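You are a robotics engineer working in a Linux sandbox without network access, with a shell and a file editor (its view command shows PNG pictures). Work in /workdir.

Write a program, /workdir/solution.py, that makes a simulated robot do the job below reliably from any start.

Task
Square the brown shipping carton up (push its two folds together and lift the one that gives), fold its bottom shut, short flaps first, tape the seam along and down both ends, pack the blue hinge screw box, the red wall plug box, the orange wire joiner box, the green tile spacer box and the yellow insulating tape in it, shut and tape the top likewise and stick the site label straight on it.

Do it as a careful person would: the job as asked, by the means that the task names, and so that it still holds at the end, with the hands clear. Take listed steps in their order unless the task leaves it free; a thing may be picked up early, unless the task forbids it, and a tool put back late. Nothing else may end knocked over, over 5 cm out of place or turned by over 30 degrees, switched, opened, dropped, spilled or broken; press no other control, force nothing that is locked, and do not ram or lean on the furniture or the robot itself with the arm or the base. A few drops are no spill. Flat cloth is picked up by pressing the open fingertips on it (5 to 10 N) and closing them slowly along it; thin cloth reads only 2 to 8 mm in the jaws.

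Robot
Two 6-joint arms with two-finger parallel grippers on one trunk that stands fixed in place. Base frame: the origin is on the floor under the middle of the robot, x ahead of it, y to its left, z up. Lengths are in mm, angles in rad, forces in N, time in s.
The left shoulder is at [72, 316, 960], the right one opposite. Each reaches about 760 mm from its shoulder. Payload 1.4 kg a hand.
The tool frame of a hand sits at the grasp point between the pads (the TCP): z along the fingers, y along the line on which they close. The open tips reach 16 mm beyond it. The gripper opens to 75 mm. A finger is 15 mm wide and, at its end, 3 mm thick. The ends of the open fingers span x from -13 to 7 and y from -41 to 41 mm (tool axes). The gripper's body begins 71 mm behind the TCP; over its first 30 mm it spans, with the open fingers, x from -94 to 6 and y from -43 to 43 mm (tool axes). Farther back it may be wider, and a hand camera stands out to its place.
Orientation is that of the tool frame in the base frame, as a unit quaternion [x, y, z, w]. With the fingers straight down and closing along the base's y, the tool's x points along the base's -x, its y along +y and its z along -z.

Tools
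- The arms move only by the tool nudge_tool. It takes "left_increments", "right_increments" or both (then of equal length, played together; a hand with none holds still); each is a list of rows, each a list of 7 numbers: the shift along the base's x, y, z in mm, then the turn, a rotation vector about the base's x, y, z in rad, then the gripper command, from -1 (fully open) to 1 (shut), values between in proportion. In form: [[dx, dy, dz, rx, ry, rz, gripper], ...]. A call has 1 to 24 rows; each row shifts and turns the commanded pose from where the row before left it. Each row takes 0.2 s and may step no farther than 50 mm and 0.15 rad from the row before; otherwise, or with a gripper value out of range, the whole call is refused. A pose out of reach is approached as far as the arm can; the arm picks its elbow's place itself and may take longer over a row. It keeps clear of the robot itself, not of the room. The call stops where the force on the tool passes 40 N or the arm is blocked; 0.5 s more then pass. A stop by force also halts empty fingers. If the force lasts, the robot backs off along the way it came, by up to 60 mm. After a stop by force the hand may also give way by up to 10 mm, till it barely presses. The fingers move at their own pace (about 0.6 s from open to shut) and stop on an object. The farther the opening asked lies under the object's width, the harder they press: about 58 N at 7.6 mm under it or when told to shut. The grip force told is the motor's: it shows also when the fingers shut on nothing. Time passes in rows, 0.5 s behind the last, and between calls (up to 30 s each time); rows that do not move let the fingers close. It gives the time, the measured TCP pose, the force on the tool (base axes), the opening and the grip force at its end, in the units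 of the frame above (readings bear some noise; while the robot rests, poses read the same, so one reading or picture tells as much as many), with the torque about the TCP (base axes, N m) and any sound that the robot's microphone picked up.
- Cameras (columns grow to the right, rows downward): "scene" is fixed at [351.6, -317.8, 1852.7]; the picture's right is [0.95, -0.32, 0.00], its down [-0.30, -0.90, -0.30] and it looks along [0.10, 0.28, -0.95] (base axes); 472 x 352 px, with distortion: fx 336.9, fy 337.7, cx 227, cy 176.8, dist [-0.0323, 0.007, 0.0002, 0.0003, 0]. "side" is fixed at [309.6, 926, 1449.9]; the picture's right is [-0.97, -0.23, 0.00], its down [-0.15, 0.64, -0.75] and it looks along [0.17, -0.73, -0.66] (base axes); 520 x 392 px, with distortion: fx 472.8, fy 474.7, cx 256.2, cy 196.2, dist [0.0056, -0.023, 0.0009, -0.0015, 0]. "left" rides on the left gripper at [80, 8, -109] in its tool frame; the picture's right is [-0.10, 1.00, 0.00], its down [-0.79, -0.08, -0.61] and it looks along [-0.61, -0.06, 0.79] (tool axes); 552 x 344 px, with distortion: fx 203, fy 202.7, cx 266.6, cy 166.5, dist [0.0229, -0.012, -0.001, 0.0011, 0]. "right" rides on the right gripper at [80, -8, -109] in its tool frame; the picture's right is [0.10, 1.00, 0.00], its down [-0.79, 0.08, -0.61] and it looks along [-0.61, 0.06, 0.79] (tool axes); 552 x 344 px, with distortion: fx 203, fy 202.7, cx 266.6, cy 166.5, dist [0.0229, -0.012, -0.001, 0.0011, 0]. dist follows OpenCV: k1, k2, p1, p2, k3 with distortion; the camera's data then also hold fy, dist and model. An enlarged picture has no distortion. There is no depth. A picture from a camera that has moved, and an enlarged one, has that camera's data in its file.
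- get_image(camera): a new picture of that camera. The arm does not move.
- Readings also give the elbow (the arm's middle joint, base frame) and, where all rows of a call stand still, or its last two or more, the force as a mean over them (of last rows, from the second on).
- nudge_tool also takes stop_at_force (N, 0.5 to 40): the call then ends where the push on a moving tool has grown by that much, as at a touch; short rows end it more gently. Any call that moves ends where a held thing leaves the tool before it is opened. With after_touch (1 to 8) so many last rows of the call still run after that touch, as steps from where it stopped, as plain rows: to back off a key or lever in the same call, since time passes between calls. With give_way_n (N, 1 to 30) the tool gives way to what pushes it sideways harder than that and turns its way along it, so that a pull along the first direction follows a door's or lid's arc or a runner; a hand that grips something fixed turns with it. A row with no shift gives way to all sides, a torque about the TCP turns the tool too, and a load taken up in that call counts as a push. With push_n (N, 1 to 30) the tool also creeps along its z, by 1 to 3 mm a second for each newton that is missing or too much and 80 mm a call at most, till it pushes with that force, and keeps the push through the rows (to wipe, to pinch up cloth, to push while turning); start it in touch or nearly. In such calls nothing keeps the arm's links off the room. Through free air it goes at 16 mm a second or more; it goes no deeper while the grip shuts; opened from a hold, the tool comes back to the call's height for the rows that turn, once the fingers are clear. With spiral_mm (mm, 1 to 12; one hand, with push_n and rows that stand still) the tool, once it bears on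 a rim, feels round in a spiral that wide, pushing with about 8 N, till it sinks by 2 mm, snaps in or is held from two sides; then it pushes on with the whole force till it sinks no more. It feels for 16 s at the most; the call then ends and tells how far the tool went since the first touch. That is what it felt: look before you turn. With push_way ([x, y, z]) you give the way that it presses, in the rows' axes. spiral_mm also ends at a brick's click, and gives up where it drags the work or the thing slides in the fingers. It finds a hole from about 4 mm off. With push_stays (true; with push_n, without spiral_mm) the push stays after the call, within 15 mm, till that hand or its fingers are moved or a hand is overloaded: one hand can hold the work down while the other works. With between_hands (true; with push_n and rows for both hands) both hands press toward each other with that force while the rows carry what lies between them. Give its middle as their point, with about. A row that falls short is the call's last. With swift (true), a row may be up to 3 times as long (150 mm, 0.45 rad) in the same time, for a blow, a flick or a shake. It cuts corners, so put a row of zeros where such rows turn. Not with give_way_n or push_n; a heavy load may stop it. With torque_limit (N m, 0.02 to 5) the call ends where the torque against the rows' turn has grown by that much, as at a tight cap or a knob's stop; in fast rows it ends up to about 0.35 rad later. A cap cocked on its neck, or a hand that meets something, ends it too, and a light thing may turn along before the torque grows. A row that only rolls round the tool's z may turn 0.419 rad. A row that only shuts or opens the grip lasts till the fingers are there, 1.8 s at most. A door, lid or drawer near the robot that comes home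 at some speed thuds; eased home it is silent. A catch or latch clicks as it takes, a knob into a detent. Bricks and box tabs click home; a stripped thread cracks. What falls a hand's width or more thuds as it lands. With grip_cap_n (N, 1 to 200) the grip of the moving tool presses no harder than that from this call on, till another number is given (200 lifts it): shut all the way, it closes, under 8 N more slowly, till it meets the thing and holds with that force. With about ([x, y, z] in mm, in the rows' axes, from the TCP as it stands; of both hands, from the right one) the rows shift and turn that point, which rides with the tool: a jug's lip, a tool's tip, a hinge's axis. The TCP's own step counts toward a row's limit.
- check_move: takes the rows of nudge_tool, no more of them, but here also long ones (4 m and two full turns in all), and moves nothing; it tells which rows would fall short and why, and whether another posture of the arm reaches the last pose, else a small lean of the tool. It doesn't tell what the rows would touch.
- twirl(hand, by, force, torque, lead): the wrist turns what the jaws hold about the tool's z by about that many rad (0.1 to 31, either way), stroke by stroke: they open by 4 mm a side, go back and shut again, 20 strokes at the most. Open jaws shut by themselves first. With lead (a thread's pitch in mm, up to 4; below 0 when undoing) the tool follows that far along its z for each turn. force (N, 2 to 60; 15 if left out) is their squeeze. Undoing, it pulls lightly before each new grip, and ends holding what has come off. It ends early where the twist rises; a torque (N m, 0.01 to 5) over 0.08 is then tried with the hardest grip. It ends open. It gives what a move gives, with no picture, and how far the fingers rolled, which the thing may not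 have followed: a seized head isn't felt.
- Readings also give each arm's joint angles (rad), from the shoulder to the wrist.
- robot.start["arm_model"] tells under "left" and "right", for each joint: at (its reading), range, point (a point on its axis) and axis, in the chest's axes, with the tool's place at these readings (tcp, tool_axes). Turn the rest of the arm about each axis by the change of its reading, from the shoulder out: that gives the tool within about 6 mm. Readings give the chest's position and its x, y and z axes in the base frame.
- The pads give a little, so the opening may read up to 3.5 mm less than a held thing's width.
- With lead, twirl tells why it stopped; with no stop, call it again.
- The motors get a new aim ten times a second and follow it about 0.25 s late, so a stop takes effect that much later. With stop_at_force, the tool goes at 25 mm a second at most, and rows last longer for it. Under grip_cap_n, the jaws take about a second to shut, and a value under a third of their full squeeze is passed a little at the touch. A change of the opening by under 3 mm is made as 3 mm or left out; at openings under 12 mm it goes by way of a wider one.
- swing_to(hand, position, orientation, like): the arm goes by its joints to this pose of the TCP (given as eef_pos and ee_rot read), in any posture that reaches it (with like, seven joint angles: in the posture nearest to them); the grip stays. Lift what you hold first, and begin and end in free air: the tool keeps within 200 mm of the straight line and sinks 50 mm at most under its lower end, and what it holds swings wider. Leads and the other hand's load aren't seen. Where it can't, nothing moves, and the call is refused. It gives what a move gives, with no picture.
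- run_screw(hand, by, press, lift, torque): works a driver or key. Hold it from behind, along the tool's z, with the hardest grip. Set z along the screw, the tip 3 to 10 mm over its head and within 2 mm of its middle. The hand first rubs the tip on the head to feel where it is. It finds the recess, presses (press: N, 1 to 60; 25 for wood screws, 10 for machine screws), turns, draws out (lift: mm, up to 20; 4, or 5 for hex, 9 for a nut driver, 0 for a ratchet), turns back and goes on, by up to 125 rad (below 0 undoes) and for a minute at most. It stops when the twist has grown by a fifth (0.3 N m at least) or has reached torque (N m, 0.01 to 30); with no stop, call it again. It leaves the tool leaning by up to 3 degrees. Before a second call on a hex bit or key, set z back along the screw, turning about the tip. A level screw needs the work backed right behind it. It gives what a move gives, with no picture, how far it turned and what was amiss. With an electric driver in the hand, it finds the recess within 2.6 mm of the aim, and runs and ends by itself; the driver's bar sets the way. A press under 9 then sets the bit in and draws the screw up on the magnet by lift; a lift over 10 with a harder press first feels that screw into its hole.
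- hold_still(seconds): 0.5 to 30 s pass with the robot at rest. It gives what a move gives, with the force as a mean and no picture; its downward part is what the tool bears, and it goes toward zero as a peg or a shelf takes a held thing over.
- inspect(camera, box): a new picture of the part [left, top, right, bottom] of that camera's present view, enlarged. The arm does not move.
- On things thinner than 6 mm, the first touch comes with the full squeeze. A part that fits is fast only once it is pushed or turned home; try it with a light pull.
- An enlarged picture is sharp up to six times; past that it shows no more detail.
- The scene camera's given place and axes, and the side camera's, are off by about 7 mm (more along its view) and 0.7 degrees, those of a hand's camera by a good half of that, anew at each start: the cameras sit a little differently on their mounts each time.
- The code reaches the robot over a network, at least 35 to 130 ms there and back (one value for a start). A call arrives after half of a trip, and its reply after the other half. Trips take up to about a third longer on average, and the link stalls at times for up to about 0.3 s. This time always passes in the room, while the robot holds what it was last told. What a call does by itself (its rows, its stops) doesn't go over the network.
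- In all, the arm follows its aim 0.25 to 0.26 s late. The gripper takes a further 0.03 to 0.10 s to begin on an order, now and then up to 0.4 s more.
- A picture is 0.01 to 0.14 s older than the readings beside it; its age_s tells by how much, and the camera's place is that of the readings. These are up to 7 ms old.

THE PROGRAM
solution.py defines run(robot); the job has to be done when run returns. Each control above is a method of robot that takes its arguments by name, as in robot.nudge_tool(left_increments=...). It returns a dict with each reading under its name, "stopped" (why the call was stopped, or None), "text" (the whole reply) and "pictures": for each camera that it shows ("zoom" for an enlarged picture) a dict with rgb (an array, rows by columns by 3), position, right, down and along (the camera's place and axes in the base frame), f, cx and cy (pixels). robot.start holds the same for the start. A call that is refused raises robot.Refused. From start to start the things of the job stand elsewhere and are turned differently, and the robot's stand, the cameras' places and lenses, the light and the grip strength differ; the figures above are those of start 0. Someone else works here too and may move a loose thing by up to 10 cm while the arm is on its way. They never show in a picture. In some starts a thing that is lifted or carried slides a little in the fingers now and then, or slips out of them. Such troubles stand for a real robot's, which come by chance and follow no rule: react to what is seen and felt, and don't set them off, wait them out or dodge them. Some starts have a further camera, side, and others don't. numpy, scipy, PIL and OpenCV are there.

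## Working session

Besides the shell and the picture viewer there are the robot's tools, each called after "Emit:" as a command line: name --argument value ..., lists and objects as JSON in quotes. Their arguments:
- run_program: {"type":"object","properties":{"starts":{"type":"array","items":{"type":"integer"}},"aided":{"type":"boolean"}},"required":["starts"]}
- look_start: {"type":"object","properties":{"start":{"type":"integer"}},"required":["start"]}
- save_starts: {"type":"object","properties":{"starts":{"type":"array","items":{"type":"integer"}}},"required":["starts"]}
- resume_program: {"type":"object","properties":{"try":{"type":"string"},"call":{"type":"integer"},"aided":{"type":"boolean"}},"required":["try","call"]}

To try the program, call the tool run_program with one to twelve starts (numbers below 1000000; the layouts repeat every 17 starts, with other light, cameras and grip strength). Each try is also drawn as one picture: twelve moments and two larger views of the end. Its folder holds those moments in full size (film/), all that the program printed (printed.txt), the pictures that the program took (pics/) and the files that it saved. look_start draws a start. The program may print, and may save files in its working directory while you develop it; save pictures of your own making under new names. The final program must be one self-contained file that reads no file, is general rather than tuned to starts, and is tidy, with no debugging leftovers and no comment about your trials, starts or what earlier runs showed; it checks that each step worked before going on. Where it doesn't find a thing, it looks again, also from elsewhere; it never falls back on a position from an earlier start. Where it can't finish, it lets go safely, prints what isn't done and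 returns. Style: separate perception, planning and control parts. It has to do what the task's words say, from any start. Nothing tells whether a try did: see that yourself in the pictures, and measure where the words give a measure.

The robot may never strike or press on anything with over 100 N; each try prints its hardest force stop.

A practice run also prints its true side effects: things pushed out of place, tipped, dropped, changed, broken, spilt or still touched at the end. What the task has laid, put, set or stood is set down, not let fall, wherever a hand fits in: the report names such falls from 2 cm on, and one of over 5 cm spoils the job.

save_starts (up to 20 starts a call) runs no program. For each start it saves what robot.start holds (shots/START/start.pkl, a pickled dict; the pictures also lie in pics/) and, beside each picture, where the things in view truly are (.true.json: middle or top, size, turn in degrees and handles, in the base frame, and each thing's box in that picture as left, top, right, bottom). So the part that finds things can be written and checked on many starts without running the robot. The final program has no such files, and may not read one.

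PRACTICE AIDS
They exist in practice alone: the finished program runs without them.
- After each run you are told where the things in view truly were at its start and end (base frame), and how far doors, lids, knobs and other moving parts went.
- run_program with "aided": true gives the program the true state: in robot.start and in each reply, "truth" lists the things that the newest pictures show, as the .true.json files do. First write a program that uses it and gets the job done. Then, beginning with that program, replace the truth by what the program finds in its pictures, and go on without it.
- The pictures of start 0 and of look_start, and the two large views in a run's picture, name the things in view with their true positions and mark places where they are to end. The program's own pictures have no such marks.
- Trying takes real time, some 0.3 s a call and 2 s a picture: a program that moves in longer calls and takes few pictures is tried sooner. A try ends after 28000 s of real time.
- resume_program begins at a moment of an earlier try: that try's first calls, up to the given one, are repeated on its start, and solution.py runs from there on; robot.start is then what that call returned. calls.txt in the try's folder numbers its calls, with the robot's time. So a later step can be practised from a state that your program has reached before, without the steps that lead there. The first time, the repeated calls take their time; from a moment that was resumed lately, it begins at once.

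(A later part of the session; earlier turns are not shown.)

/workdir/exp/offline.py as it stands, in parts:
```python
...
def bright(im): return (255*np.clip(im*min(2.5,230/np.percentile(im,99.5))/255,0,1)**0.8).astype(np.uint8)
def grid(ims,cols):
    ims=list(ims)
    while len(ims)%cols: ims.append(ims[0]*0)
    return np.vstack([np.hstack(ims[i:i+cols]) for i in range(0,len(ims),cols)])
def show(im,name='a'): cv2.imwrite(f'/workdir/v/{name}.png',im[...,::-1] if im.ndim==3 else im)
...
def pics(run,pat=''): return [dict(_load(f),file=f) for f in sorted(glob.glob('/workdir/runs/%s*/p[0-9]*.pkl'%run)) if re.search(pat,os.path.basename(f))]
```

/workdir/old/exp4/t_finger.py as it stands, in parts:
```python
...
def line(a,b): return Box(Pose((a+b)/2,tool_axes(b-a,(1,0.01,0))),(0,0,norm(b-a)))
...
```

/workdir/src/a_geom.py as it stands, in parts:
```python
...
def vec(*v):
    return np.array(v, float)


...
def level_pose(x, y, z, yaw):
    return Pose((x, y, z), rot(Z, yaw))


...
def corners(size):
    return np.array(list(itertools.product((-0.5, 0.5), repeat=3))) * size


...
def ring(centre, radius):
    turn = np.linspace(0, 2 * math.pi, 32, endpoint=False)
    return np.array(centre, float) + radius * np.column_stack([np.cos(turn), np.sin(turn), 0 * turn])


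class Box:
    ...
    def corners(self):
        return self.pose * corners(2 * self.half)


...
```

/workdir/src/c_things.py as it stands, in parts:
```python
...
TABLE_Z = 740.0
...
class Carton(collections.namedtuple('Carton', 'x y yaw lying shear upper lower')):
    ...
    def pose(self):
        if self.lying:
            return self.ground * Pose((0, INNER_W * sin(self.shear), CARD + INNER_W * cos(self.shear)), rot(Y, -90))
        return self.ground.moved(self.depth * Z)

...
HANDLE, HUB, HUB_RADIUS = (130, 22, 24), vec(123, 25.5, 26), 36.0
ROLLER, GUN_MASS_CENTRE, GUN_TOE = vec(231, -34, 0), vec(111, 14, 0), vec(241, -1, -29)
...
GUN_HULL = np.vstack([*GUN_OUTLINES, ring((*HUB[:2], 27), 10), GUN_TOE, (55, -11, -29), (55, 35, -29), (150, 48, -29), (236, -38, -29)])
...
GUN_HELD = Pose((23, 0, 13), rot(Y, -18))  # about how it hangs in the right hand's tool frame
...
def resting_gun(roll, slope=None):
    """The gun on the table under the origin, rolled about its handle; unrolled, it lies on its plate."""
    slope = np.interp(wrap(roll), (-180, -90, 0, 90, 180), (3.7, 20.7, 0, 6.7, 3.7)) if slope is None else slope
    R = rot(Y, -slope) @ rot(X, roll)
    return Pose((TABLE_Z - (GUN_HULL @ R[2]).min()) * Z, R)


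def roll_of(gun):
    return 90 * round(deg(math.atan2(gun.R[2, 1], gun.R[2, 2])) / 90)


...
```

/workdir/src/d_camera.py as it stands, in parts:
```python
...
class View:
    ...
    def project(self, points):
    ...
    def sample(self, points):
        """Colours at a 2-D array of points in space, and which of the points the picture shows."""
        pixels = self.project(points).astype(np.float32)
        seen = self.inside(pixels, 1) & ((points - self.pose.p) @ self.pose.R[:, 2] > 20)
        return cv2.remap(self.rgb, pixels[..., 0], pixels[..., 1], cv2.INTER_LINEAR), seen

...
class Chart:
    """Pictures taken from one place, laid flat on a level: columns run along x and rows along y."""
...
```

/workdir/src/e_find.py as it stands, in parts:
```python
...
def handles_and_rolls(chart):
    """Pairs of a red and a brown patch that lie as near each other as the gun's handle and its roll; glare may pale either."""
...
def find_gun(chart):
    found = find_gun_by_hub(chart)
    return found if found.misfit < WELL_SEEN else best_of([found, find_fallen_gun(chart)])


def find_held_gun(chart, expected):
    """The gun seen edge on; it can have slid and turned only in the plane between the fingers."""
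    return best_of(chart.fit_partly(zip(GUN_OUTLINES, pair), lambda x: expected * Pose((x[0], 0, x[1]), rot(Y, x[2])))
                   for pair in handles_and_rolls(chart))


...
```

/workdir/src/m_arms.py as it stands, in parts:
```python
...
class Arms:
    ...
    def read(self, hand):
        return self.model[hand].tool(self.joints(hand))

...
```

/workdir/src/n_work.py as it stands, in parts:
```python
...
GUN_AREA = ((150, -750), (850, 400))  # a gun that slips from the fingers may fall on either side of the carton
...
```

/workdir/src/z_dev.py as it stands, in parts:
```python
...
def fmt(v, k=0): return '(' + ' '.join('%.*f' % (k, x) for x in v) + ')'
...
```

```bash
cd /workdir && cat exp/g13.py; cat src/h_eyes.py
```

```text
def _gun_truth(tag):
    t = SPY.truth['red tape gun']; log('   GUN', tag, fmt(t['handles'][0]), 'yaw', t['yaw'], 'tilt', t['tilt'], 'fresh' if t['n'] >= SPY.n - 1 else 'old')
_cg, _pg, _sg = carry_gun, push_gun, sight_gun
def carry_gun(w, grip, opening, release, lying):
    log('   CARRY', fmt(w.room.gun.inv() * grip.p), opening, 'roll', roll_of(w.room.gun), '->', fmt(lying.p), round(lying.yaw), roll_of(lying)); _cg(w, grip, opening, release, lying)
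def push_gun(w, a, b, lying):
    log('   PUSH ->', fmt(lying.p)); _pg(w, a, b, lying)
def sight_gun(w):
    g = _sg(w); _gun_truth('seen %s %d r%d true' % (fmt(g.p), g.yaw, roll_of(g))); return g

_play = Arms.play; _INJ = {}
def _inject(self, aims, loose=False, **k):
    w = SPY.w
    if 'right' in aims and self.load['right'] and self.load['right'].weight > 3 and INJECT(w) and not _INJ.get('done'):
        rng = np.random.default_rng(int(abs(w.room.feeder.p[0]) * 1000))
        _INJ['rows'] = _INJ.get('rows', 0) + len(aims['right'][:24]); over = _INJ['rows'] - rng.integers(10, 260)
        if over > 0:
            _INJ['done'] = True; n = max(1, len(aims['right'][:24]) - over)
            _play(self, {h: p[:n] for h, p in aims.items()}, loose, **k); self.opening['right'] = 27
            try: _play(self, {h: (p[n:n + 2] or p[-1:]) for h, p in aims.items()}, True)
            finally: log('   INJECTED SLIP'); self.grip({'right': 0}, rows=3); SPY.snap('dropped', 'scene', at=vec(500, -200, 780), size=900); _gun_truth('dropped'); self.goal.update({h: self.read(h) for h in HANDS})
            raise Trouble('injected slip')
    return _play(self, aims, loose, **k)
Arms.play = _inject


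# ======================================================================================
# PERCEPTION: taking pictures
# ======================================================================================
class Eyes:
    """Takes pictures and finds the things in them. `body` tells where the arms are."""

    def __init__(self, robot, body):
        self.robot, self.body = robot, body
        self.lenses = {camera: View(robot.start['pictures'][camera]) for camera in ('scene', *HANDS)}
        self.scene = self.lenses['scene'].pose

    def place(self, camera):
        return self.scene if camera == 'scene' else self.body.read(camera) * self.body.model[camera].mount

    def picture(self, camera, points=None):
        """A camera's whole picture, or the part of it that holds the points, enlarged."""
        pose = self.place(camera)
        if points is None:
            return View(self.robot.get_image(camera=camera)['pictures'][camera], pose)
        box = self.lenses[camera].seen_from(pose).window(points)
        return View(self.robot.inspect(camera=camera, box=box)['pictures']['zoom'], pose)

    def survey(self):
        """The scene camera's picture, then enlarged parts of it that cover the work."""
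        tiles = [corners((340, 430, 0)) + (x, y, TABLE_Z) for x in (350, 650) for y in (400, -400, 0)]
        return [self.picture('scene', points) for points in [None] + tiles]

    def chart(self, camera, centre, reach, z=TABLE_Z):
        """A new chart of the surroundings of a point."""
        around = corners((2 * reach, 2 * reach, 0)) + (*centre[:2], z)
        view = self.picture(camera, around if camera == 'scene' else None)
        return Chart([view], around[0, :2], around[-1, :2], z, step=1.0)

    def hidden(self):
        """Balls round what of the robot may hide a thing from the scene camera."""
        return np.vstack([self.body.balls(hand) for hand in HANDS])

    def carton(self, guesses):
        """The carton in the likeliest of the states that it may be in; it is sought farther afield if none fits well."""
        hidden = self.hidden()

        def views(cartons, margin):
            points = np.vstack([box.corners() for carton in cartons for box in carton.boxes()])
            return [self.picture('scene', np.vstack([points + margin, points - margin]))]

        close = views(guesses, 25)
        fits = [fit_carton(close, guess, hidden) for guess in guesses]
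        carton, score = max(fits, key=lambda fit: fit[1] + 0.1 * (fit is fits[0] and fit[0].lying))
        if score < 1:
            elsewhere = search_carton(views(guesses, 110), guesses, hidden)
            carton, score = max((carton, score), fit_carton(views([elsewhere], 25), elsewhere, hidden, 10), key=lambda fit: fit[1])
        require(score > 0.8, 'the carton is not to be made out')
        return carton

    def held_gun(self):
        """The tape gun in the frame of the hand that shows it, or None."""
        tool = self.body.read('right')
        middle = tool * GUN_HELD * GUN_MASS_CENTRE
        pose, misfit = find_held_gun(self.chart('scene', middle, 190, middle[2]), tool * GUN_HELD)
        return tool.inv() * pose if misfit < 2 * WELL_SEEN else None
```

```bash
cd /workdir && export OMP_NUM_THREADS=1; sed -n 358,490p runs/078_start24/log.txt | grep -v "wait:\|recover\|carton:4\|SEEN\|sight_gun:1 " | sed 's/ | S.*//' | cut -c1-120 | head -70; ls runs/078_start24/s*.png | head; rm -f v/a.png; cat sheet.py
```

```text
#683 measure_gun:2 R(504 -424 1113) e(54 88 140) F(-1 1 -1) w26.9
   INJECTED SLIP
#685 measure_gun:2 R(504 -425 1115) e(54 87 141) F(0 0 -0) w0.0
   GUN dropped (358 -226 772) yaw -37.0 tilt 90 fresh
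#693 sight_gun:2 R(293 -504 1062) e(1 1 0) F(-0 -1 -0) w74.5
#695 sweep:3 L(74 527 1014) e(-1 2 2) F(1 1 1) w0.0
#697 sweep:3 R(99 -497 1012) e(2 -1 1) F(-0 -1 0) w74.5
#706 sweep:6 R(297 -471 1006) e(-3 2 1) F(-2 1 -1) w74.5
#709 sweep:6 R(399 -365 988) e(-1 -2 -0) F(3 -0 1) w74.5
#712 sweep:6 R(416 -337 971) e(-0 0 1) F(-2 1 -2) w74.5
#715 sweep:6 R(584 -226 965) e(-3 -1 3) F(-4 -2 -2) w74.5
#718 sight_gun:11 R(405 -270 960) e(2 1 -0) F(2 0 1) w74.5
#722 sight_gun:11 R(316 -389 1074) e(2 -1 -2) F(1 -0 2) w74.5
   GUN seen (373 -223 772) -37 r-90 true (358 -226 772) yaw -37.0 tilt 90 fresh
   CARRY (19 -4 0) 48 roll -90 -> (412 -368 769) -5 0
#731 carry_gun:3 R(293 -504 1061) e(0 2 -0) F(-0 0 1) w47.6
#733 carry_gun:4 R(374 -221 808) e(2 2 2) F(2 -1 2) w47.6
#735 grip_handle:3 R(376 -223 803) e(1 3 2) F(1 1 1) w47.6
#737 grip_handle:4 R(376 -226 801) e(1 2 3) F(0 0 1) w47.6
#739 grip_handle:5 R(412 -241 793) e(17 2 24) F(-5 1 12) w47.6
   !! TROUBLE at grip_handle:7 something is in the way of the right hand
#750 sight_gun:2 R(293 -505 1059) e(1 1 -2) F(0 -0 -1) w74.5
#752 sight_gun:11 R(477 -299 1018) e(-1 0 1) F(-3 -0 -2) w74.5
#756 sweep:3 L(73 527 1015) e(-2 1 2) F(0 -2 -1) w0.0
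#758 sweep:3 R(98 -497 1012) e(2 -1 1) F(1 -1 1) w74.5
#767 sweep:6 R(248 -476 1003) e(-2 1 0) F(0 -0 -0) w74.5
#770 sight_gun:11 R(268 -415 1102) e(-1 1 -2) F(-0 -0 -2) w74.5
   GUN seen (409 -233 772) -39 r-90 true (392 -238 772) yaw -38.0 tilt 90 fresh
   CARRY (19 -4 0) 48 roll -90 -> (412 -368 769) -5 0
#779 carry_gun:3 R(293 -502 1061) e(-0 3 -1) F(-1 -0 -1) w47.6
#781 carry_gun:4 R(410 -231 809) e(1 2 3) F(0 0 1) w47.6
#783 grip_handle:3 R(413 -232 804) e(1 4 3) F(0 1 1) w47.6
#785 grip_handle:4 R(413 -236 801) e(1 3 4) F(0 1 0) w47.6
#787 grip_handle:5 R(448 -251 793) e(17 3 25) F(-4 2 10) w47.6
   !! TROUBLE at grip_handle:7 something is in the way of the right hand
#798 sight_gun:2 R(294 -504 1061) e(2 2 0) F(0 1 -0) w74.5
#800 sight_gun:11 R(425 -289 997) e(-1 -1 1) F(-2 -1 -1) w74.5
#804 sight_gun:11 R(355 -258 947) e(1 1 -0) F(1 0 0) w74.5
#808 sweep:3 L(77 529 1016) e(2 3 3) F(0 0 1) w0.0
#810 sweep:3 R(98 -495 1011) e(1 1 -1) F(-0 1 -0) w74.5
#819 sweep:6 R(254 -530 993) e(-2 3 -0) F(-1 1 -2) w74.5
#822 sweep:6 R(377 -400 994) e(-4 1 2) F(-0 -0 -0) w74.5
#825 sight_gun:11 R(468 -310 1012) e(-1 0 0) F(-4 -0 -2) w74.5
   GUN seen (434 -245 772) -36 r-90 true (425 -250 772) yaw -39.0 tilt 90 fresh
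   CARRY (1 -4 0) 48 roll -90 -> (412 -368 769) -5 0
#834 carry_gun:3 R(295 -504 1062) e(3 1 1) F(1 0 1) w47.6
#836 carry_gun:4 R(422 -233 803) e(2 2 3) F(-1 -1 1) w47.6
#838 grip_handle:3 R(424 -235 796) e(-0 2 2) F(-1 1 0) w47.6
#840 grip_handle:4 R(425 -238 794) e(1 2 2) F(-0 1 1) w47.6
#842 grip_handle:4 R(425 -238 794) e(2 2 2) F(0 0 0) w47.6
#844 grip_handle:5 R(456 -250 785) e(14 4 22) F(-6 1 13) w47.6
   !! TROUBLE at grip_handle:7 something is in the way of the right hand
#855 sight_gun:2 R(295 -503 1060) e(2 2 -2) F(0 0 0) w74.5
#857 sight_gun:11 R(468 -293 1004) e(-3 -2 1) F(2 1 1) w74.5
#861 sweep:3 L(76 527 1017) e(1 1 4) F(1 1 2) w0.0
#863 sweep:3 R(99 -495 1013) e(2 1 2) F(-0 -1 0) w74.5
#872 sweep:6 R(334 -457 995) e(-14 -9 2) F(1 -0 -1) w74.5
#874 sweep:6 R(346 -445 996) e(-2 2 3) F(-1 -0 -1) w74.5
#877 sweep:6 R(393 -364 955) e(-1 0 1) F(3 -0 1) w74.5
#880 sweep:6 R(344 -294 999) e(0 0 1) F(-3 1 -2) w74.5
#883 sweep:6 R(417 -305 1020) e(-3 2 1) F(1 -0 1) w74.5
#886 sight_gun:11 R(454 -285 984) e(1 1 3) F(1 1 1) w74.5
   GUN seen (463 -254 772) -38 r-90 true (454 -259 772) yaw -40.0 tilt 90 fresh
   CARRY (-44 -4 0) 48 roll -90 -> (412 -368 769) -5 0
#895 carry_gun:3 R(293 -504 1063) e(1 1 2) F(-1 1 0) w47.6
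#897 carry_gun:4 R(418 -215 787) e(1 3 3) F(-1 -1 1) w47.6
#899 grip_handle:3 R(421 -216 781) e(1 4 2) F(-1 1 1) w47.6
#901 grip_handle:4 R(421 -221 779) e(1 3 2) F(1 1 0) w47.6
#903 grip_handle:4 R(421 -221 778) e(1 2 2) F(-1 -0 0) w47.6
#905 grip_handle:5 R(437 -237 748) e(-2 1 1) F(-2 1 -0) w47.6
runs/078_start24/s0686_dropped_scene.png
runs/078_start24/s1099_fail_side.png
runs/078_start24/s2244_fail_side.png
runs/078_start24/s3181_fail_side.png
runs/078_start24/s4186_fail_side.png
#!/usr/bin/env python3
# usage: sheet.py [run|-] [pattern] [cols] [width] -> v/a.png, contact sheet of the snaps of a run
import sys,glob,cv2,numpy as np,os,re
a=sys.argv[1:]+[None]*4
runs=sorted(glob.glob('/workdir/runs/*'),key=lambda s:int(os.path.basename(s).split('_')[0]))
n,_,st=(a[0] or '-').partition('_')
run=runs[-1] if n=='-' else [r for r in runs if int(os.path.basename(r).split('_')[0])==int(n) and (not st or r.split('start')[1]==st)][0]
fs=[f for f in sorted(glob.glob(run+'/s[0-9]*.png')) if re.search(a[1] or '.',os.path.basename(f))]
cols=int(a[2] or 3); W=int(a[3] or 520); H=W*3//4
ims=[]
for f in fs:
    im=cv2.imread(f); k=min(W/im.shape[1],H/im.shape[0]); im=cv2.resize(im,None,fx=k,fy=k,interpolation=cv2.INTER_CUBIC if k>1 else cv2.INTER_AREA)
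    g=min(2.0,230/np.percentile(im,99.5)); im=(255*np.clip(im*g/255,0,1)**0.8).astype(np.uint8)
    o=np.zeros((H,W,3),np.uint8); o[:im.shape[0],:im.shape[1]]=im[:H,:W]
    cv2.putText(o,os.path.basename(f)[1:-4],(4,14),0,0.5,(0,255,255),1); ims.append(o)
while len(ims)%cols: ims.append(ims[0]*0)
cv2.imwrite('/workdir/v/a.png',np.vstack([np.hstack(ims[i:i+cols]) for i in range(0,len(ims),cols)]))
print(run,len(fs))
```

```bash
cd /workdir && export OMP_NUM_THREADS=1; cat > exp/t28.py <<'E'
exec(open('/workdir/exp/offline.py').read())
ims=[]
run=sys.argv[1]
for p in pics(run,sys.argv[2])[:int(sys.argv[3])]:
    v=p['view']; t=p['truth']['red tape gun']; c=vec(*t['centre'])
    ch=Chart([v],c[:2]-200,c[:2]+200,TABLE_Z,step=1.0); f=find_gun(ch)
    print(p['file'][-32:],'true',fmt(t['handles'][0]),t['yaw'],t['tilt'],'found',f.pose and (fmt(f.pose.p),round(f.pose.yaw),roll_of(f.pose)),'%.1f'%f.misfit)
    im=cv2.resize(bright(v.rgb),(552,344)); k=552/v.rgb.shape[1]
    if f.pose:
        for u in v.project(f.pose*GUN_HULL): cv2.circle(im,(int(u[0]*k),int(u[1]*344/v.rgb.shape[0])),1,(0,255,0),-1)
    ims.append(im)
show(grid(ims,2))
E
python3 exp/t28.py 078_start24 'p07[0-9][0-9]_sight_gun|p08[0-2]._sight_gun' 6
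```

```text
tart24/p0719_sight_gun_right.pkl true (358 -226 772) -37.0 90 found ('(367 -223 772)', -36, -90) 3.2
tart24/p0720_sight_gun_right.pkl true (358 -226 772) -37.0 90 found ('(367 -223 772)', -36, -90) 3.2
tart24/p0723_sight_gun_right.pkl true (358 -226 772) -37.0 90 found ('(373 -223 772)', -38, -90) 2.4
tart24/p0724_sight_gun_right.pkl true (358 -226 772) -37.0 90 found ('(373 -223 772)', -37, -90) 2.5
tart24/p0753_sight_gun_right.pkl true (392 -238 772) -38.0 90 found ('(402 -232 772)', -38, -90) 4.4
tart24/p0754_sight_gun_right.pkl true (392 -238 772) -38.0 90 found ('(402 -232 772)', -38, -90) 4.4
```

View /workdir/v/a.png

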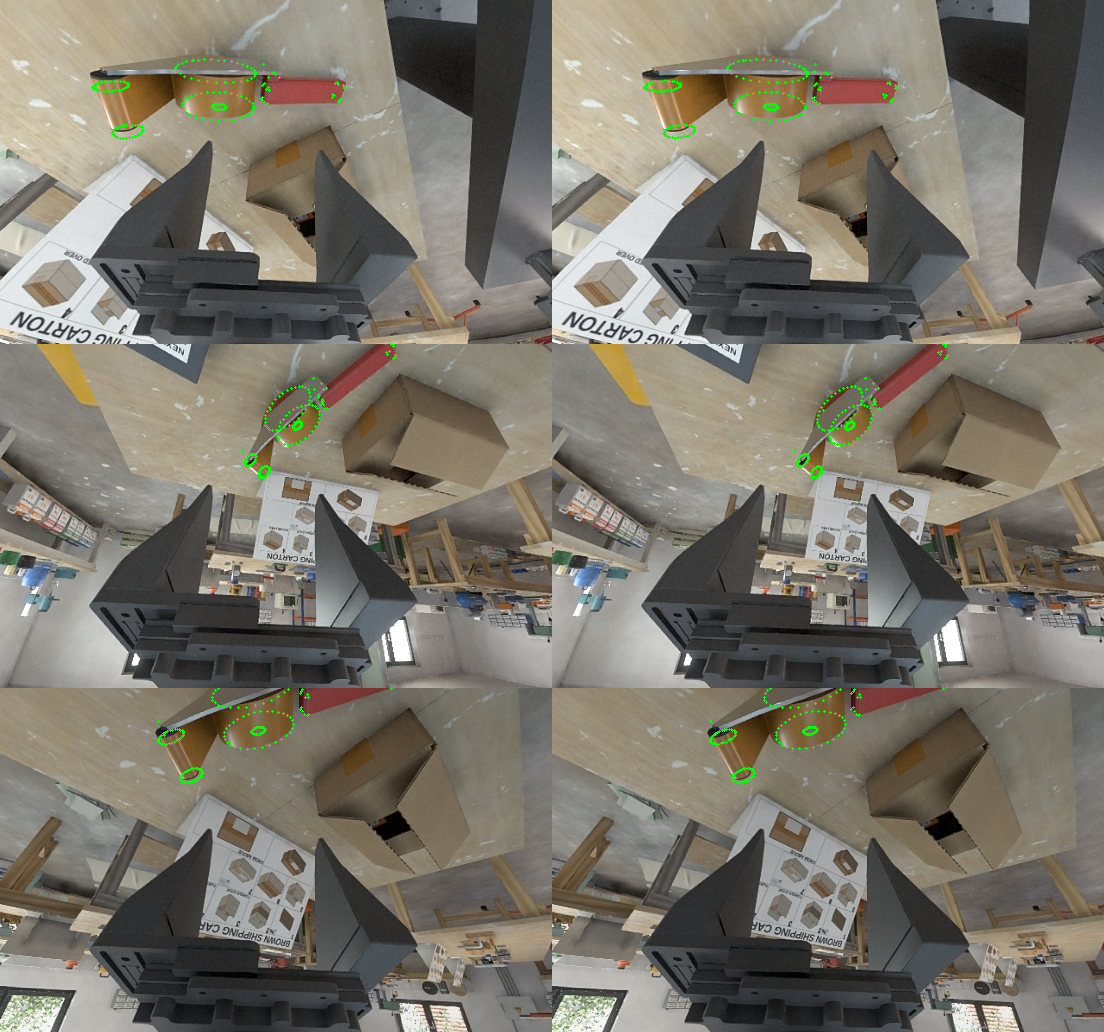

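```bash
cd /workdir && export OMP_NUM_THREADS=1; sed -n 455,900p runs/078_start24/log.txt | grep  "GUN\|CARRY\|PUSH\|grip_handle:[58]\|TROUBLE" | sed 's/ | S.*//' | cut -c1-100 | head -36; echo; grep  "GUN\|CARRY\|PUSH\|grip_handle:[58]\|TROUBLE\|^== 25" runs/078_start30/log.txt | sed 's/ | S.*//' | cut -c1-100 | sed -n '8,50p'
```

```text
#905 grip_handle:5 R(437 -237 748) e(-2 1 1) F(-2 1 -0) w47.6
#909 grip_handle:8 R(440 -237 749) e(-2 0 1) F(-1 -1 -0) w33.9
   !! TROUBLE at grip_handle:9 the tape gun's handle is not between the fingers
   GUN seen (475 -255 772) -41 r-90 true (458 -254 772) yaw -39.0 tilt 90 fresh
   CARRY (19 -4 -0) 48 roll -90 -> (412 -368 769) -5 0
#970 grip_handle:5 R(494 -271 770) e(-2 2 1) F(-1 -1 1) w48.0
#974 grip_handle:8 R(498 -272 771) e(-3 1 1) F(-2 0 1) w37.4
   !! TROUBLE at grip_handle:9 the tape gun's handle is not between the fingers
   GUN seen (476 -245 772) -42 r-90 true (464 -248 772) yaw -42.0 tilt 90 fresh
   CARRY (19 -4 -0) 48 roll -90 -> (412 -368 769) -5 0
#1069 grip_handle:5 R(495 -262 770) e(-3 3 1) F(-0 0 2) w47.6
#1073 grip_handle:8 R(499 -264 771) e(-4 1 -1) F(-1 0 2) w37.8
   !! TROUBLE at grip_handle:9 the tape gun's handle is not between the fingers
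   GUN seen (481 -238 761) -40 r90 true (471 -243 772) yaw -44.0 tilt 90 fresh
   GUN seen (479 -240 761) -41 r90 true (471 -243 772) yaw -44.0 tilt 90 fresh
   CARRY (-25 4 0) 48 roll 90 -> (412 -368 769) -5 0
#1124 grip_handle:5 R(463 -224 751) e(3 2 10) F(-1 1 4) w48.0
#1132 grip_handle:8 R(465 -227 747) e(9 -1 18) F(-0 -0 8) w33.9
   !! TROUBLE at grip_handle:9 the tape gun's handle is not between the fingers
   GUN seen (491 -239 772) -44 r-90 true (476 -242 772) yaw -43.0 tilt 90 fresh
   CARRY (1 -4 0) 48 roll -90 -> (440 -360 769) -30 0
#1178 grip_handle:5 R(520 -236 792) e(22 6 33) F(-2 -0 10) w47.6
   !! TROUBLE at grip_handle:6 the fingers do not get down round the tape gun's handle
   GUN seen (527 -242 772) -47 r-90 true (513 -238 772) yaw -50.0 tilt 90 fresh
   CARRY (1 -4 0) 48 roll -90 -> (440 -360 769) -30 0
#1299 grip_handle:5 R(533 -245 765) e(-2 3 2) F(-2 -0 0) w48.0
#1303 grip_handle:8 R(535 -247 762) e(-2 2 2) F(-0 -1 1) w37.1
   !! TROUBLE at grip_handle:9 the tape gun's handle is not between the fingers
   GUN seen (531 -235 772) -44 r-90 true (518 -235 772) yaw -47.0 tilt 90 fresh
   CARRY (1 -4 0) 48 roll -90 -> (440 -360 769) -30 0
#1335 grip_handle:5 R(537 -236 760) e(-2 3 1) F(-2 1 1) w48.0
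#1339 grip_handle:8 R(538 -239 762) e(-3 1 1) F(-1 0 2) w37.1
   !! TROUBLE at grip_handle:9 the tape gun's handle is not between the fingers
   GUN seen (539 -231 772) -45 r-90 true (523 -231 772) yaw -44.0 tilt 90 fresh
   CARRY (1 -4 0) 48 roll -90 -> (440 -360 769) -30 0
#1398 grip_handle:5 R(543 -232 758) e(-2 1 -0) F(-2 0 -0) w48.0

#733 grip_handle:8 R(288 -402 760) e(2 -0 4) F(2 -0 -1) w22.4
   !! TROUBLE at held_gun:5 the tape gun does not show in the hand
   !! TROUBLE at sight_gun:5 the tape gun is not to be found
   !! TROUBLE at sight_gun:5 the tape gun is not to be found
   !! TROUBLE at sight_gun:5 the tape gun is not to be found
   !! TROUBLE at sight_gun:5 the tape gun is not to be found
   !! TROUBLE at sight_gun:5 the tape gun is not to be found
   !! TROUBLE at sight_gun:5 the tape gun is not to be found
   !! TROUBLE at sight_gun:5 the tape gun is not to be found
   !! TROUBLE at sight_gun:5 the tape gun is not to be found
== 25 taping the top (resume at 1006, t=1156)
   !! TROUBLE at sight_gun:5 the tape gun is not to be found
   !! TROUBLE at sight_gun:5 the tape gun is not to be found
   !! TROUBLE at sight_gun:5 the tape gun is not to be found
   GUN seen (472 -458 760) 165 r180 true (476 -459 761) yaw 166.0 tilt 174 fresh
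   CARRY (35 0 -4) 48 roll 180 -> (500 -400 772) -90 -90
#2205 grip_handle:5 R(439 -448 752) e(-0 -1 6) F(-2 -0 -0) w48.0
#2209 grip_handle:8 R(442 -442 751) e(1 3 6) F(2 0 1) w21.8
   GUN seen (563 -390 760) -63 r180 true (559 -387 761) yaw -63.0 tilt 175 fresh
   CARRY (18 0 -4) 48 roll 180 -> (380 -280 772) 0 -90
#2250 grip_handle:5 R(575 -417 761) e(1 3 7) F(1 0 -1) w47.9
#2254 grip_handle:8 R(577 -418 754) e(5 3 6) F(0 -1 2) w21.8
   GUN dropped (352 -218 761) yaw 11.0 tilt 175 fresh
   GUN seen (352 -203 760) 8 r180 true (345 -203 761) yaw 10.0 tilt 176 fresh
   CARRY (18 0 -4) 48 roll 180 -> (560 -360 772) -30 -90
#2347 grip_handle:5 R(375 -200 749) e(-3 2 3) F(-1 -0 1) w48.0
#2351 grip_handle:8 R(377 -200 749) e(-3 2 1) F(-1 0 1) w21.8
   !! TROUBLE at sight_gun:5 the tape gun is not to be found
   !! TROUBLE at sight_gun:5 the tape gun is not to be found
   !! TROUBLE at sight_gun:5 the tape gun is not to be found
   !! TROUBLE at sight_gun:5 the tape gun is not to be found
   !! TROUBLE at sight_gun:5 the tape gun is not to be found
   !! TROUBLE at sight_gun:5 the tape gun is not to be found
   !! TROUBLE at sight_gun:5 the tape gun is not to be found
   !! TROUBLE at sight_gun:5 the tape gun is not to be found
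   !! TROUBLE at sight_gun:5 the tape gun is not to be found
== 25 taping the top (resume at 2694, t=2484)
   !! TROUBLE at sight_gun:5 the tape gun is not to be found
   !! TROUBLE at sight_gun:5 the tape gun is not to be found
   !! TROUBLE at sight_gun:5 the tape gun is not to be found
   !! TROUBLE at sight_gun:5 the tape gun is not to be found
   GUN seen (548 -281 772) -50 r-90 true (536 -274 772) yaw -52.0 tilt 90 fresh
   CARRY (19 -4 0) 48 roll -90 -> (380 -360 769) 0 0
```

```bash
cd /workdir && export OMP_NUM_THREADS=1; cat > exp/t29.py <<'E'
exec(open('/workdir/exp/offline.py').read())
ims=[]
def crop(v,pose,pts,k=4):
    uv=v.project(pose*pts); lo=np.maximum(uv.min(0)-15,0).astype(int); hi=(uv.max(0)+15).astype(int)
    im=bright(v.rgb)[lo[1]:hi[1],lo[0]:hi[0]]; k=min(540/im.shape[1],340/im.shape[0]); im=cv2.resize(im,None,fx=k,fy=k,interpolation=cv2.INTER_CUBIC)
    for P,col in ((corners((130,22,24)),(0,255,0)),(corners((130,22,34)),(0,128,255))):
        h=cv2.convexHull(((v.project(pose*P)-lo+.5)*k).astype(np.int32)); cv2.polylines(im,[h],True,col,1)
    o=np.zeros((344,552,3),np.uint8); o[:im.shape[0],:im.shape[1]]=im; return o
for run,pat,n in (('078_start24','p0720',1),('078_start24','p0724',1),('078_start25','held_gun',1),('078_start26','held_gun',1)):
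  for p in pics(run,pat)[:n]:
    v=p['view']
    if 'held' in pat:
        tool=p['tools']['right']; m=tool*GUN_HELD*GUN_MASS_CENTRE; f=find_held_gun(Chart([v],m[:2]-190,m[:2]+190,m[2],step=1.0),tool*GUN_HELD)
    else:
        c=vec(*p['truth']['red tape gun']['centre']); f=find_gun(Chart([v],c[:2]-200,c[:2]+200,TABLE_Z,step=1.0))
    ims.append(crop(v,f.pose,np.vstack([corners(HANDLE),ring(HUB,40)])))
show(grid(ims,2)); print(p['truth']['red tape gun'])
E
rm -f v/a.png; python3 exp/t29.py; grep -h "grip_handle:8" runs/07[3-8]*/log.txt | sed 's/.* w//; s/ .*//' | sort -n | uniq -c | tr '\n' ' ' | sed 's/  */ /g'
```

```text
{'name': 'red tape gun', 'centre': [465.0, -404.0, 965.0], 'size': [307.0, 125.0, 58.0], 'yaw': 83.0, 'tilt': 90, 'foot_top_z': [879.0, 1051.0], 'handles': [[453.0, -499.0, 963.0]], 'n': 279}
 10 21.8 4 21.9 6 22.0 15 22.1 4 22.2 8 22.3 1 22.4 29 33.9 1 35.0 3 37.1 2 37.4 1 37.5 1 37.6 1 37.7 1 37.8 
```

View /workdir/v/a.png

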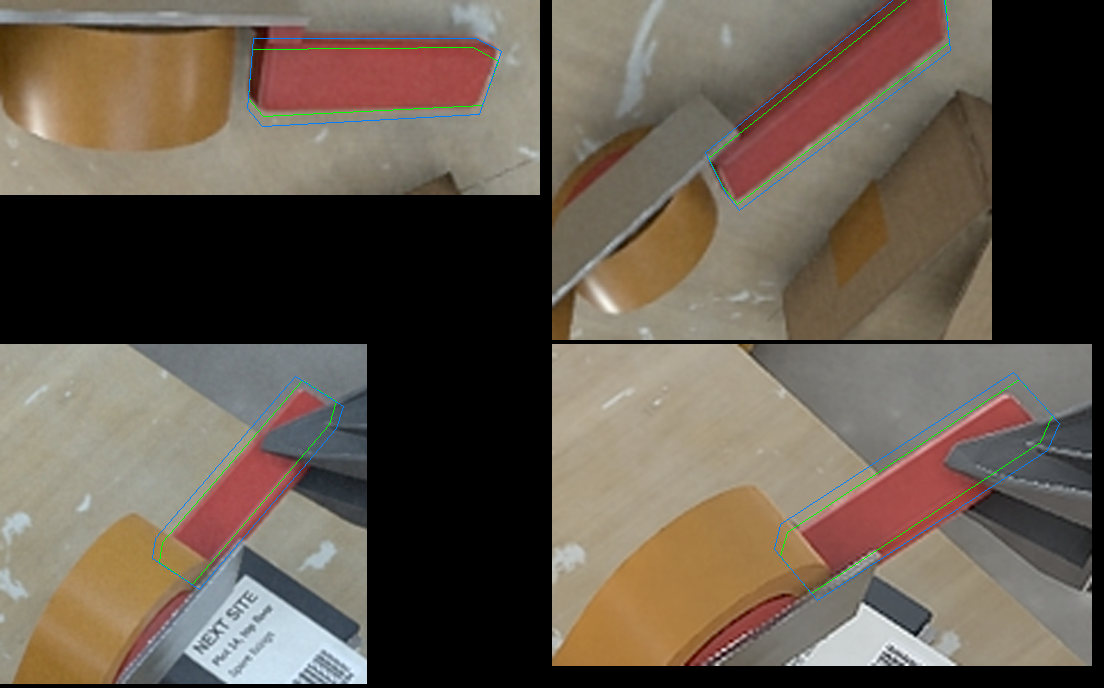

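```bash
cd /workdir && export OMP_NUM_THREADS=1; awk '/^#733 /{on=1} on' runs/078_start30/log.txt | head -22 | cut -c1-220; cat > exp/t30.py <<'E'
exec(open('/workdir/exp/offline.py').read())
ims=[]
run=sys.argv[1]
for p in pics(run,sys.argv[2])[:int(sys.argv[3])]:
    v=p['view']; t=p['truth']['red tape gun']; c=vec(*t['centre'])
    ch=Chart([v],*GUN_AREA,TABLE_Z); f=find_gun(ch)
    print(p['file'][-32:],'true',fmt(t['handles'][0]),t['yaw'],t['tilt'],'found',f.pose and (fmt(f.pose.p),round(f.pose.yaw),roll_of(f.pose)),'%.1f'%f.misfit,len(handles_and_rolls(ch)))
    im=cv2.resize(bright(v.rgb),(552,344)); k=552/v.rgb.shape[1]
    if f.pose:
        for u in v.project(f.pose*GUN_HULL): cv2.circle(im,(int(u[0]*k),int(u[1]*344/v.rgb.shape[0])),1,(0,255,0),-1)
    ims.append(im)
show(grid(ims,2))
E
ls runs/078_start30/p07[5-9]* runs/078_start30/p08[0-1]* | sed 's/.*\///' | tr '\n' ' '
```

```text
#733 grip_handle:8 R(288 -402 760) e(2 -0 4) F(2 -0 -1) w22.4
#735 take_gun:7 R(400 -397 955) e(-97 -8 -45) F(2 -1 -2) w22.0
#737 take_gun:7 R(498 -392 1008) e(1 -3 8) F(-1 -0 -3) w22.0
#739 take_gun:8 R(499 -391 1007) e(2 -2 8) F(-2 1 -2) w21.8
#741 take_gun:10 R(498 -391 1040) e(1 -1 0) F(0 0 -6) w21.8
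#743 carton:4 R(488 -399 1111) e(2 1 -1) F(0 -0 -5) w21.8
   SEEN S(443 -17) y0.5 s2 (47 53 72 89)  TRUE S(441 -16) y0.0 s2 (47 53 89 89) fits (1.11) 1 1.11
#746 measure_gun:2 R(452 -512 976) e(1 1 2) F(-2 3 -3) w21.8
   !! TROUBLE at held_gun:5 the tape gun does not show in the hand
#748 wait:1
#750 recover:5 L(287 513 1074) e(0 -2 4) F(-1 0 -1) w0.0 R(453 -511 975) e(2 1 -1) F(-1 1 -5) w21.8
#752 recover:10 R(489 -403 1118) e(3 -3 7) F(2 -2 -3) w21.8
#754 measure_gun:2 R(451 -512 986) e(1 1 12) F(-1 2 0) w0.0 heard: thud stopped in row 12 (right hand): the held thing left the tool; the commanded pose is now the measured one
#755 wait:1
#757 recover:5 L(287 513 1074) e(0 0 0) F(0 -0 0) w0.0 R(452 -512 986) e(0 0 0) F(-0 -1 0) w0.0
#759 recover:10 R(288 -508 1061) e(-1 1 -3) F(-1 -0 -1) w0.0
#761 sight_gun:2 R(287 -509 1063) e(-1 1 0) F(-0 0 -1) w75.0
#763 sweep:3 L(80 511 1014) e(1 2 2) F(1 2 1) w0.0
#765 sweep:3 R(91 -504 1012) e(1 -4 -1) F(1 -1 1) w75.0
#774 sweep:6 R(281 -342 967) e(-2 -2 0) F(1 -0 1) w75.0
#777 sweep:6 R(368 -433 1043) e(-1 2 1) F(-3 1 -3) w75.0
#780 sweep:6 R(352 -323 975) e(-2 0 -2) F(2 0 1) w75.0
p0766_survey_scene.pkl p0767_survey_scene.pkl p0768_survey_scene.pkl p0769_survey_scene.pkl p0770_survey_scene.pkl p0771_survey_scene.pkl p0772_survey_scene.pkl p0775_sweep_right.pkl p0778_sweep_right.pkl p0781_sweep_right.pkl p0784_sweep_right.pkl p0796_survey_scene.pkl p0797_survey_scene.pkl p0798_survey_scene.pkl p0799_survey_scene.pkl p0800_survey_scene.pkl p0801_survey_scene.pkl p0802_survey_scene.pkl p0805_sweep_right.pkl p0808_sweep_right.pkl p0811_sweep_right.pkl p0814_sweep_right.pkl 
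```

```bash
cd /workdir && export OMP_NUM_THREADS=1; rm -f v/a.png; python3 exp/t30.py 078_start30 'p0766|p077[058]|p078[14]' 6; sed -n '/^class Chart/,$p' src/d_camera.py
```

```text
8_start30/p0766_survey_scene.pkl true (446 -472 761) 113.0 176 found None inf 0
8_start30/p0770_survey_scene.pkl true (446 -472 761) 113.0 176 found None inf 0
78_start30/p0775_sweep_right.pkl true (444 -473 761) 113.0 176 found None inf 0
78_start30/p0778_sweep_right.pkl true (442 -474 761) 113.0 174 found None inf 0
78_start30/p0781_sweep_right.pkl true (443 -474 761) 113.0 176 found None inf 0
78_start30/p0784_sweep_right.pkl true (442 -475 761) 113.0 176 found None inf 0
class Chart:
    """Pictures taken from one place, laid flat on a level: columns run along x and rows along y."""

    def __init__(self, views, low, high, z, step=1.25):
        self.eye, self.low, self.z, self.step = views[0].pose.p, np.array(low, float), z, step
        x, y = np.meshgrid(np.arange(low[0], high[0], step), np.arange(low[1], high[1], step))
        self.points = np.dstack([x, y, np.full_like(x, z)])
        self.paint(views)

    def paint(self, views):
        self.rgb = np.zeros(self.points.shape, np.uint8)
        for view in views:
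            colours, seen = view.sample(self.points)
            self.rgb[seen] = colours[seen]
        self.hsv = cv2.cvtColor(cv2.GaussianBlur(self.rgb, (0, 0), 0.8), cv2.COLOR_RGB2HSV).astype(np.int16)

    def coloured(self, low, high, saturation):
        hue = (self.hsv[..., 0] - low) % 180
        return (hue <= high - low) & (self.hsv[..., 1] >= saturation) & (self.hsv[..., 2] > 25)

    def patches(self, mask, least, close=3.0, thin=2.0):
        """Convex outlines (x, y) of the mask's patches of at least that area, the largest first."""
        mask = cv2.morphologyEx(mask.astype(np.uint8), cv2.MORPH_CLOSE, disc(close / self.step))
        cv2.drawContours(mask, cv2.findContours(mask, cv2.RETR_EXTERNAL, cv2.CHAIN_APPROX_SIMPLE)[0], -1, 1, cv2.FILLED)
        mask = cv2.morphologyEx(mask, cv2.MORPH_OPEN, disc(thin / self.step))
        hulls = [cv2.convexHull(c) for c in cv2.findContours(mask, cv2.RETR_EXTERNAL, cv2.CHAIN_APPROX_SIMPLE)[0]]
        hulls = [(self.low + self.step * h[:, 0]).astype(np.float32) for h in hulls]
        return sorted((h for h in hulls if cv2.contourArea(h) >= least), key=cv2.contourArea, reverse=True)

    def shadow(self, points):
        """Where points in space show on the chart."""
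        return self.eye[:2] + (points - self.eye)[..., :2] * ((self.z - self.eye[2]) / (points[..., 2:] - self.eye[2]))

    def fit(self, pairs, plane, yaws):
        """The pose, slid and turned in a plane, that lays each shape's outline on its patch, and the misfit in mm."""
        reach = [(patch @ DIRECTIONS.T).max(0) for _, patch in pairs]

        def place(x):
            return plane * level_pose(x[0], x[1], 0, x[2])

        def misfit(x):
            gaps = np.concatenate([(self.shadow(place(x) * shape) @ DIRECTIONS.T).max(0) - r for (shape, _), r in zip(pairs, reach)])
            return gaps - np.clip(np.median(gaps), -1.5, 1.5)

        x, y, _ = plane.inv() * (*pairs[0][1].mean(0), self.z)
        best = min((least_squares(misfit, [x, y, yaw], loss='cauchy') for yaw in yaws), key=lambda r: r.cost)
        return place(best.x), float(np.sqrt(np.mean(best.fun ** 2)))

    def fit_partly(self, pairs, place):
        """Likewise for shapes that are partly hidden, among the poses that `place` gives for two shifts and a turn."""
        pairs = [(shape, along_outline(patch)) for shape, patch in pairs]

        def misfit(x, scale):
            gaps = np.concatenate([beyond_hull(points, self.shadow(place(x) * shape)) for shape, points in pairs])
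            return np.where(gaps > 0, gaps, scale * np.tanh(gaps / scale))

        x = np.zeros(3)
        for scale in (6, 3, 1.5):
            x = least_squares(misfit, x, loss='soft_l1', f_scale=scale, bounds=(-50, 50), max_nfev=25, args=(scale,)).x
        return place(x), float(np.abs(misfit(x, 4)).mean() ** 2 / 2)
```

View /workdir/v/a.png

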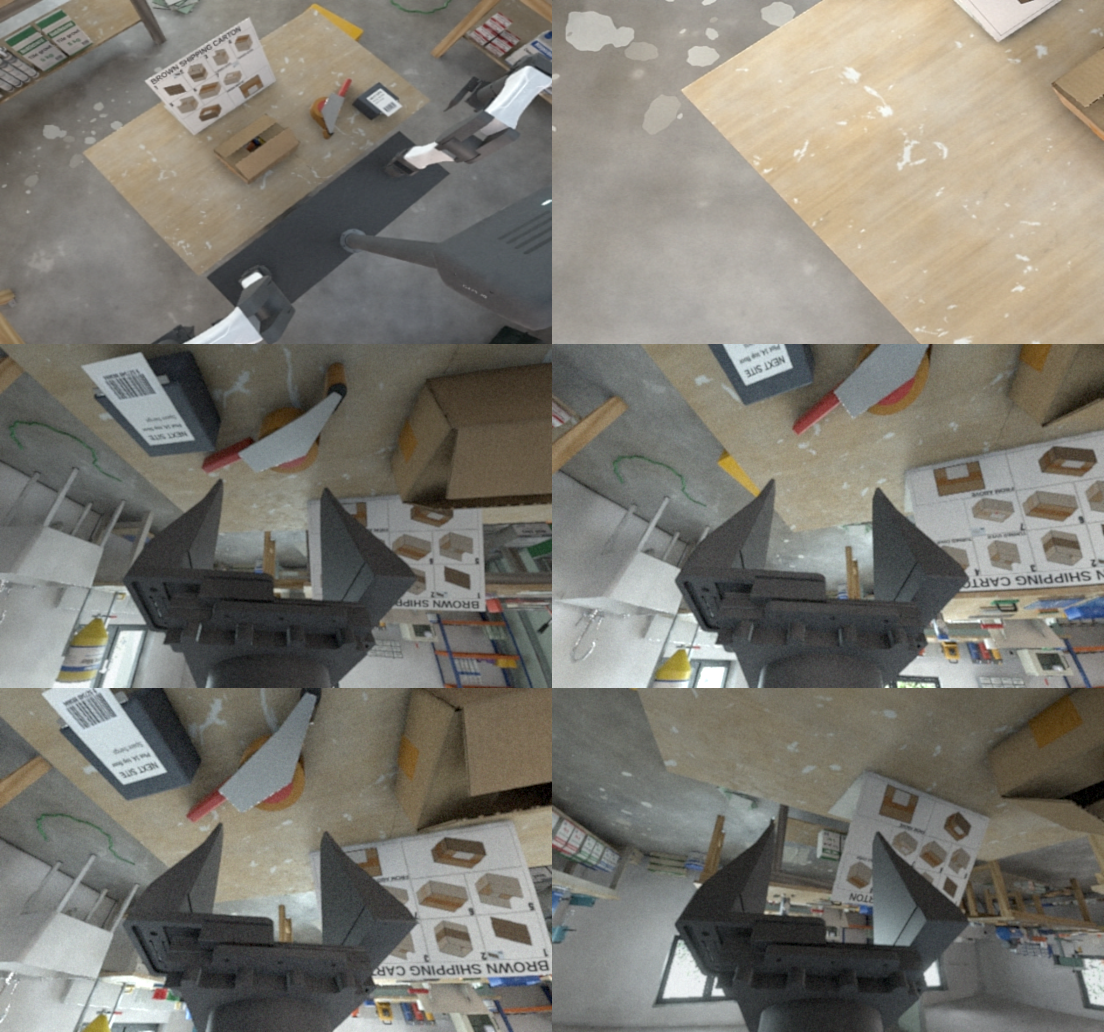

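```bash
cd /workdir && export OMP_NUM_THREADS=1; cat > exp/t31.py <<'E'
exec(open('/workdir/exp/offline.py').read())
def flat(run,pat,z,lo,hi,rest):
    p=pics(run,pat)[0]; t=p['truth']['red tape gun']; h=vec(*t['handles'][0])
    G=level_pose(h[0],h[1],0,t['yaw'])*resting_gun(rest)
    x,y=np.meshgrid(np.arange(-90,270,1/3),np.arange(90,-70,-1/3))
    P=np.dstack([x,y,np.full_like(x,z)]) if abs(rest)!=90 else np.dstack([x,np.full_like(x,z),y-10])
    im=bright(p['view'].sample(G*P)[0].astype(np.uint8)); im=np.ascontiguousarray(im)
    for a in range(-50,260,50): cv2.line(im,((a+90)*3,0),((a+90)*3,10),(255,255,0),1); cv2.putText(im,str(a),((a+90)*3,22),0,.4,(255,255,0))
    for a in range(-50,90,25): cv2.line(im,(0,(90-a)*3),(10,(90-a)*3),(255,255,0),1); cv2.putText(im,str(a),(12,(90-a)*3),0,.4,(255,255,0))
    if abs(rest)!=90:
        for q in GUN_HULL: cv2.circle(im,(int((q[0]+90)*3),int((90-q[1])*3)),2,(0,255,0),-1)
    return im
show(np.vstack([flat('078_start30','p0781',-29,0,0,180),flat('078_start25','sight_gun',26,0,0,0)]))
E
rm -f v/a.png; python3 exp/t31.py; grep -n "along_outline\|beyond_hull\|fit_partly\|GUN_OUTLINES\|HANDLE\|GUN_HULL" src/*.py | cut -c1-110; cat exp/t20.py | head -30
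```

```text
src/c_things.py:80:HANDLE, HUB, HUB_RADIUS = (130, 22, 24), vec(123, 25.5, 26), 36.0
src/c_things.py:82:GUN_OUTLINES = (np.vstack([corners(vec(*HANDLE) - cut) for cut in ((0, 6, 6), (6, 0, 6), (6
src/c_things.py:84:GUN_HULL = np.vstack([*GUN_OUTLINES, ring((*HUB[:2], 27), 10), GUN_TOE, (55, -11, -29), (55
src/c_things.py:98:    return Pose((TABLE_Z - (GUN_HULL @ R[2]).min()) * Z, R)
src/c_things.py:117:            boxes += [] if 'handle' in without else [Box(self.gun, HANDLE)]
src/d_camera.py:58:def along_outline(outline, count=80):
src/d_camera.py:65:def beyond_hull(points, shape):
src/d_camera.py:122:    def fit_partly(self, pairs, place):
src/d_camera.py:124:        pairs = [(shape, along_outline(patch)) for shape, patch in pairs]
src/d_camera.py:127:            gaps = np.concatenate([beyond_hull(points, self.shadow(place(x) * shape)) for 
src/e_find.py:44:                pairs = [(corners(HANDLE), handle), (ring(HUB, HUB_RADIUS), hub)]
src/e_find.py:56:            if cv2.contourArea(roll) < 16000 and cdist(along_outline(handle), along_outline(r
src/e_find.py:62:        way = along_outline(roll).mean(0) - along_outline(handle).mean(0)
src/e_find.py:66:            start = start.moved(np.append(along_outline(handle).mean(0) - chart.shadow((start
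src/e_find.py:67:        return chart.fit_partly(zip(GUN_OUTLINES, (handle, roll)), lambda x: start * level_po
src/e_find.py:79:    return best_of(chart.fit_partly(zip(GUN_OUTLINES, pair), lambda x: expected * Pose((x[0],
src/p_steps.py:310:            hull = aimed * GUN_HULL
exec(open('/workdir/exp/offline.py').read())
import time
print([(r,round(resting_gun(r).p[2])) for r in (0,90,-90,180)])
for run,n0 in (('076_start5',330),('076_start16',590),('075_start3',130),('076_start12',200),('076_start13',200)):
    A=[a for a in pics(run,'sweep_|survey_|listcomp_|sight_gun') if run+'/' in a['file'] and int(os.path.basename(a['file'])[1:5])>n0][:11]
    t=A[-1]['truth']['red tape gun']; S=[a['view'] for a in A if 'scene' in a['file']][:7]; o=[]
    for views in ([S] if S else [])+[[a['view']] for a in A if 'right' in a['file']][:4]:
        t0=time.time(); ch=Chart(views,(150,-750),(850,100),TABLE_Z); f=find_fallen_gun(ch); h=find_gun_by_hub(ch)
        o.append('hub%.0f '%min(99,h.misfit)+('r%d m%.1f %s %.0f %.1fs'%(roll_of(f.pose),f.misfit,fmt(f.pose.p-t['handles'][0]),wrap(f.pose.yaw-t['yaw']),time.time()-t0) if f.pose else 'none'))
    print(run,t['tilt'],*o,sep=' | ')
```

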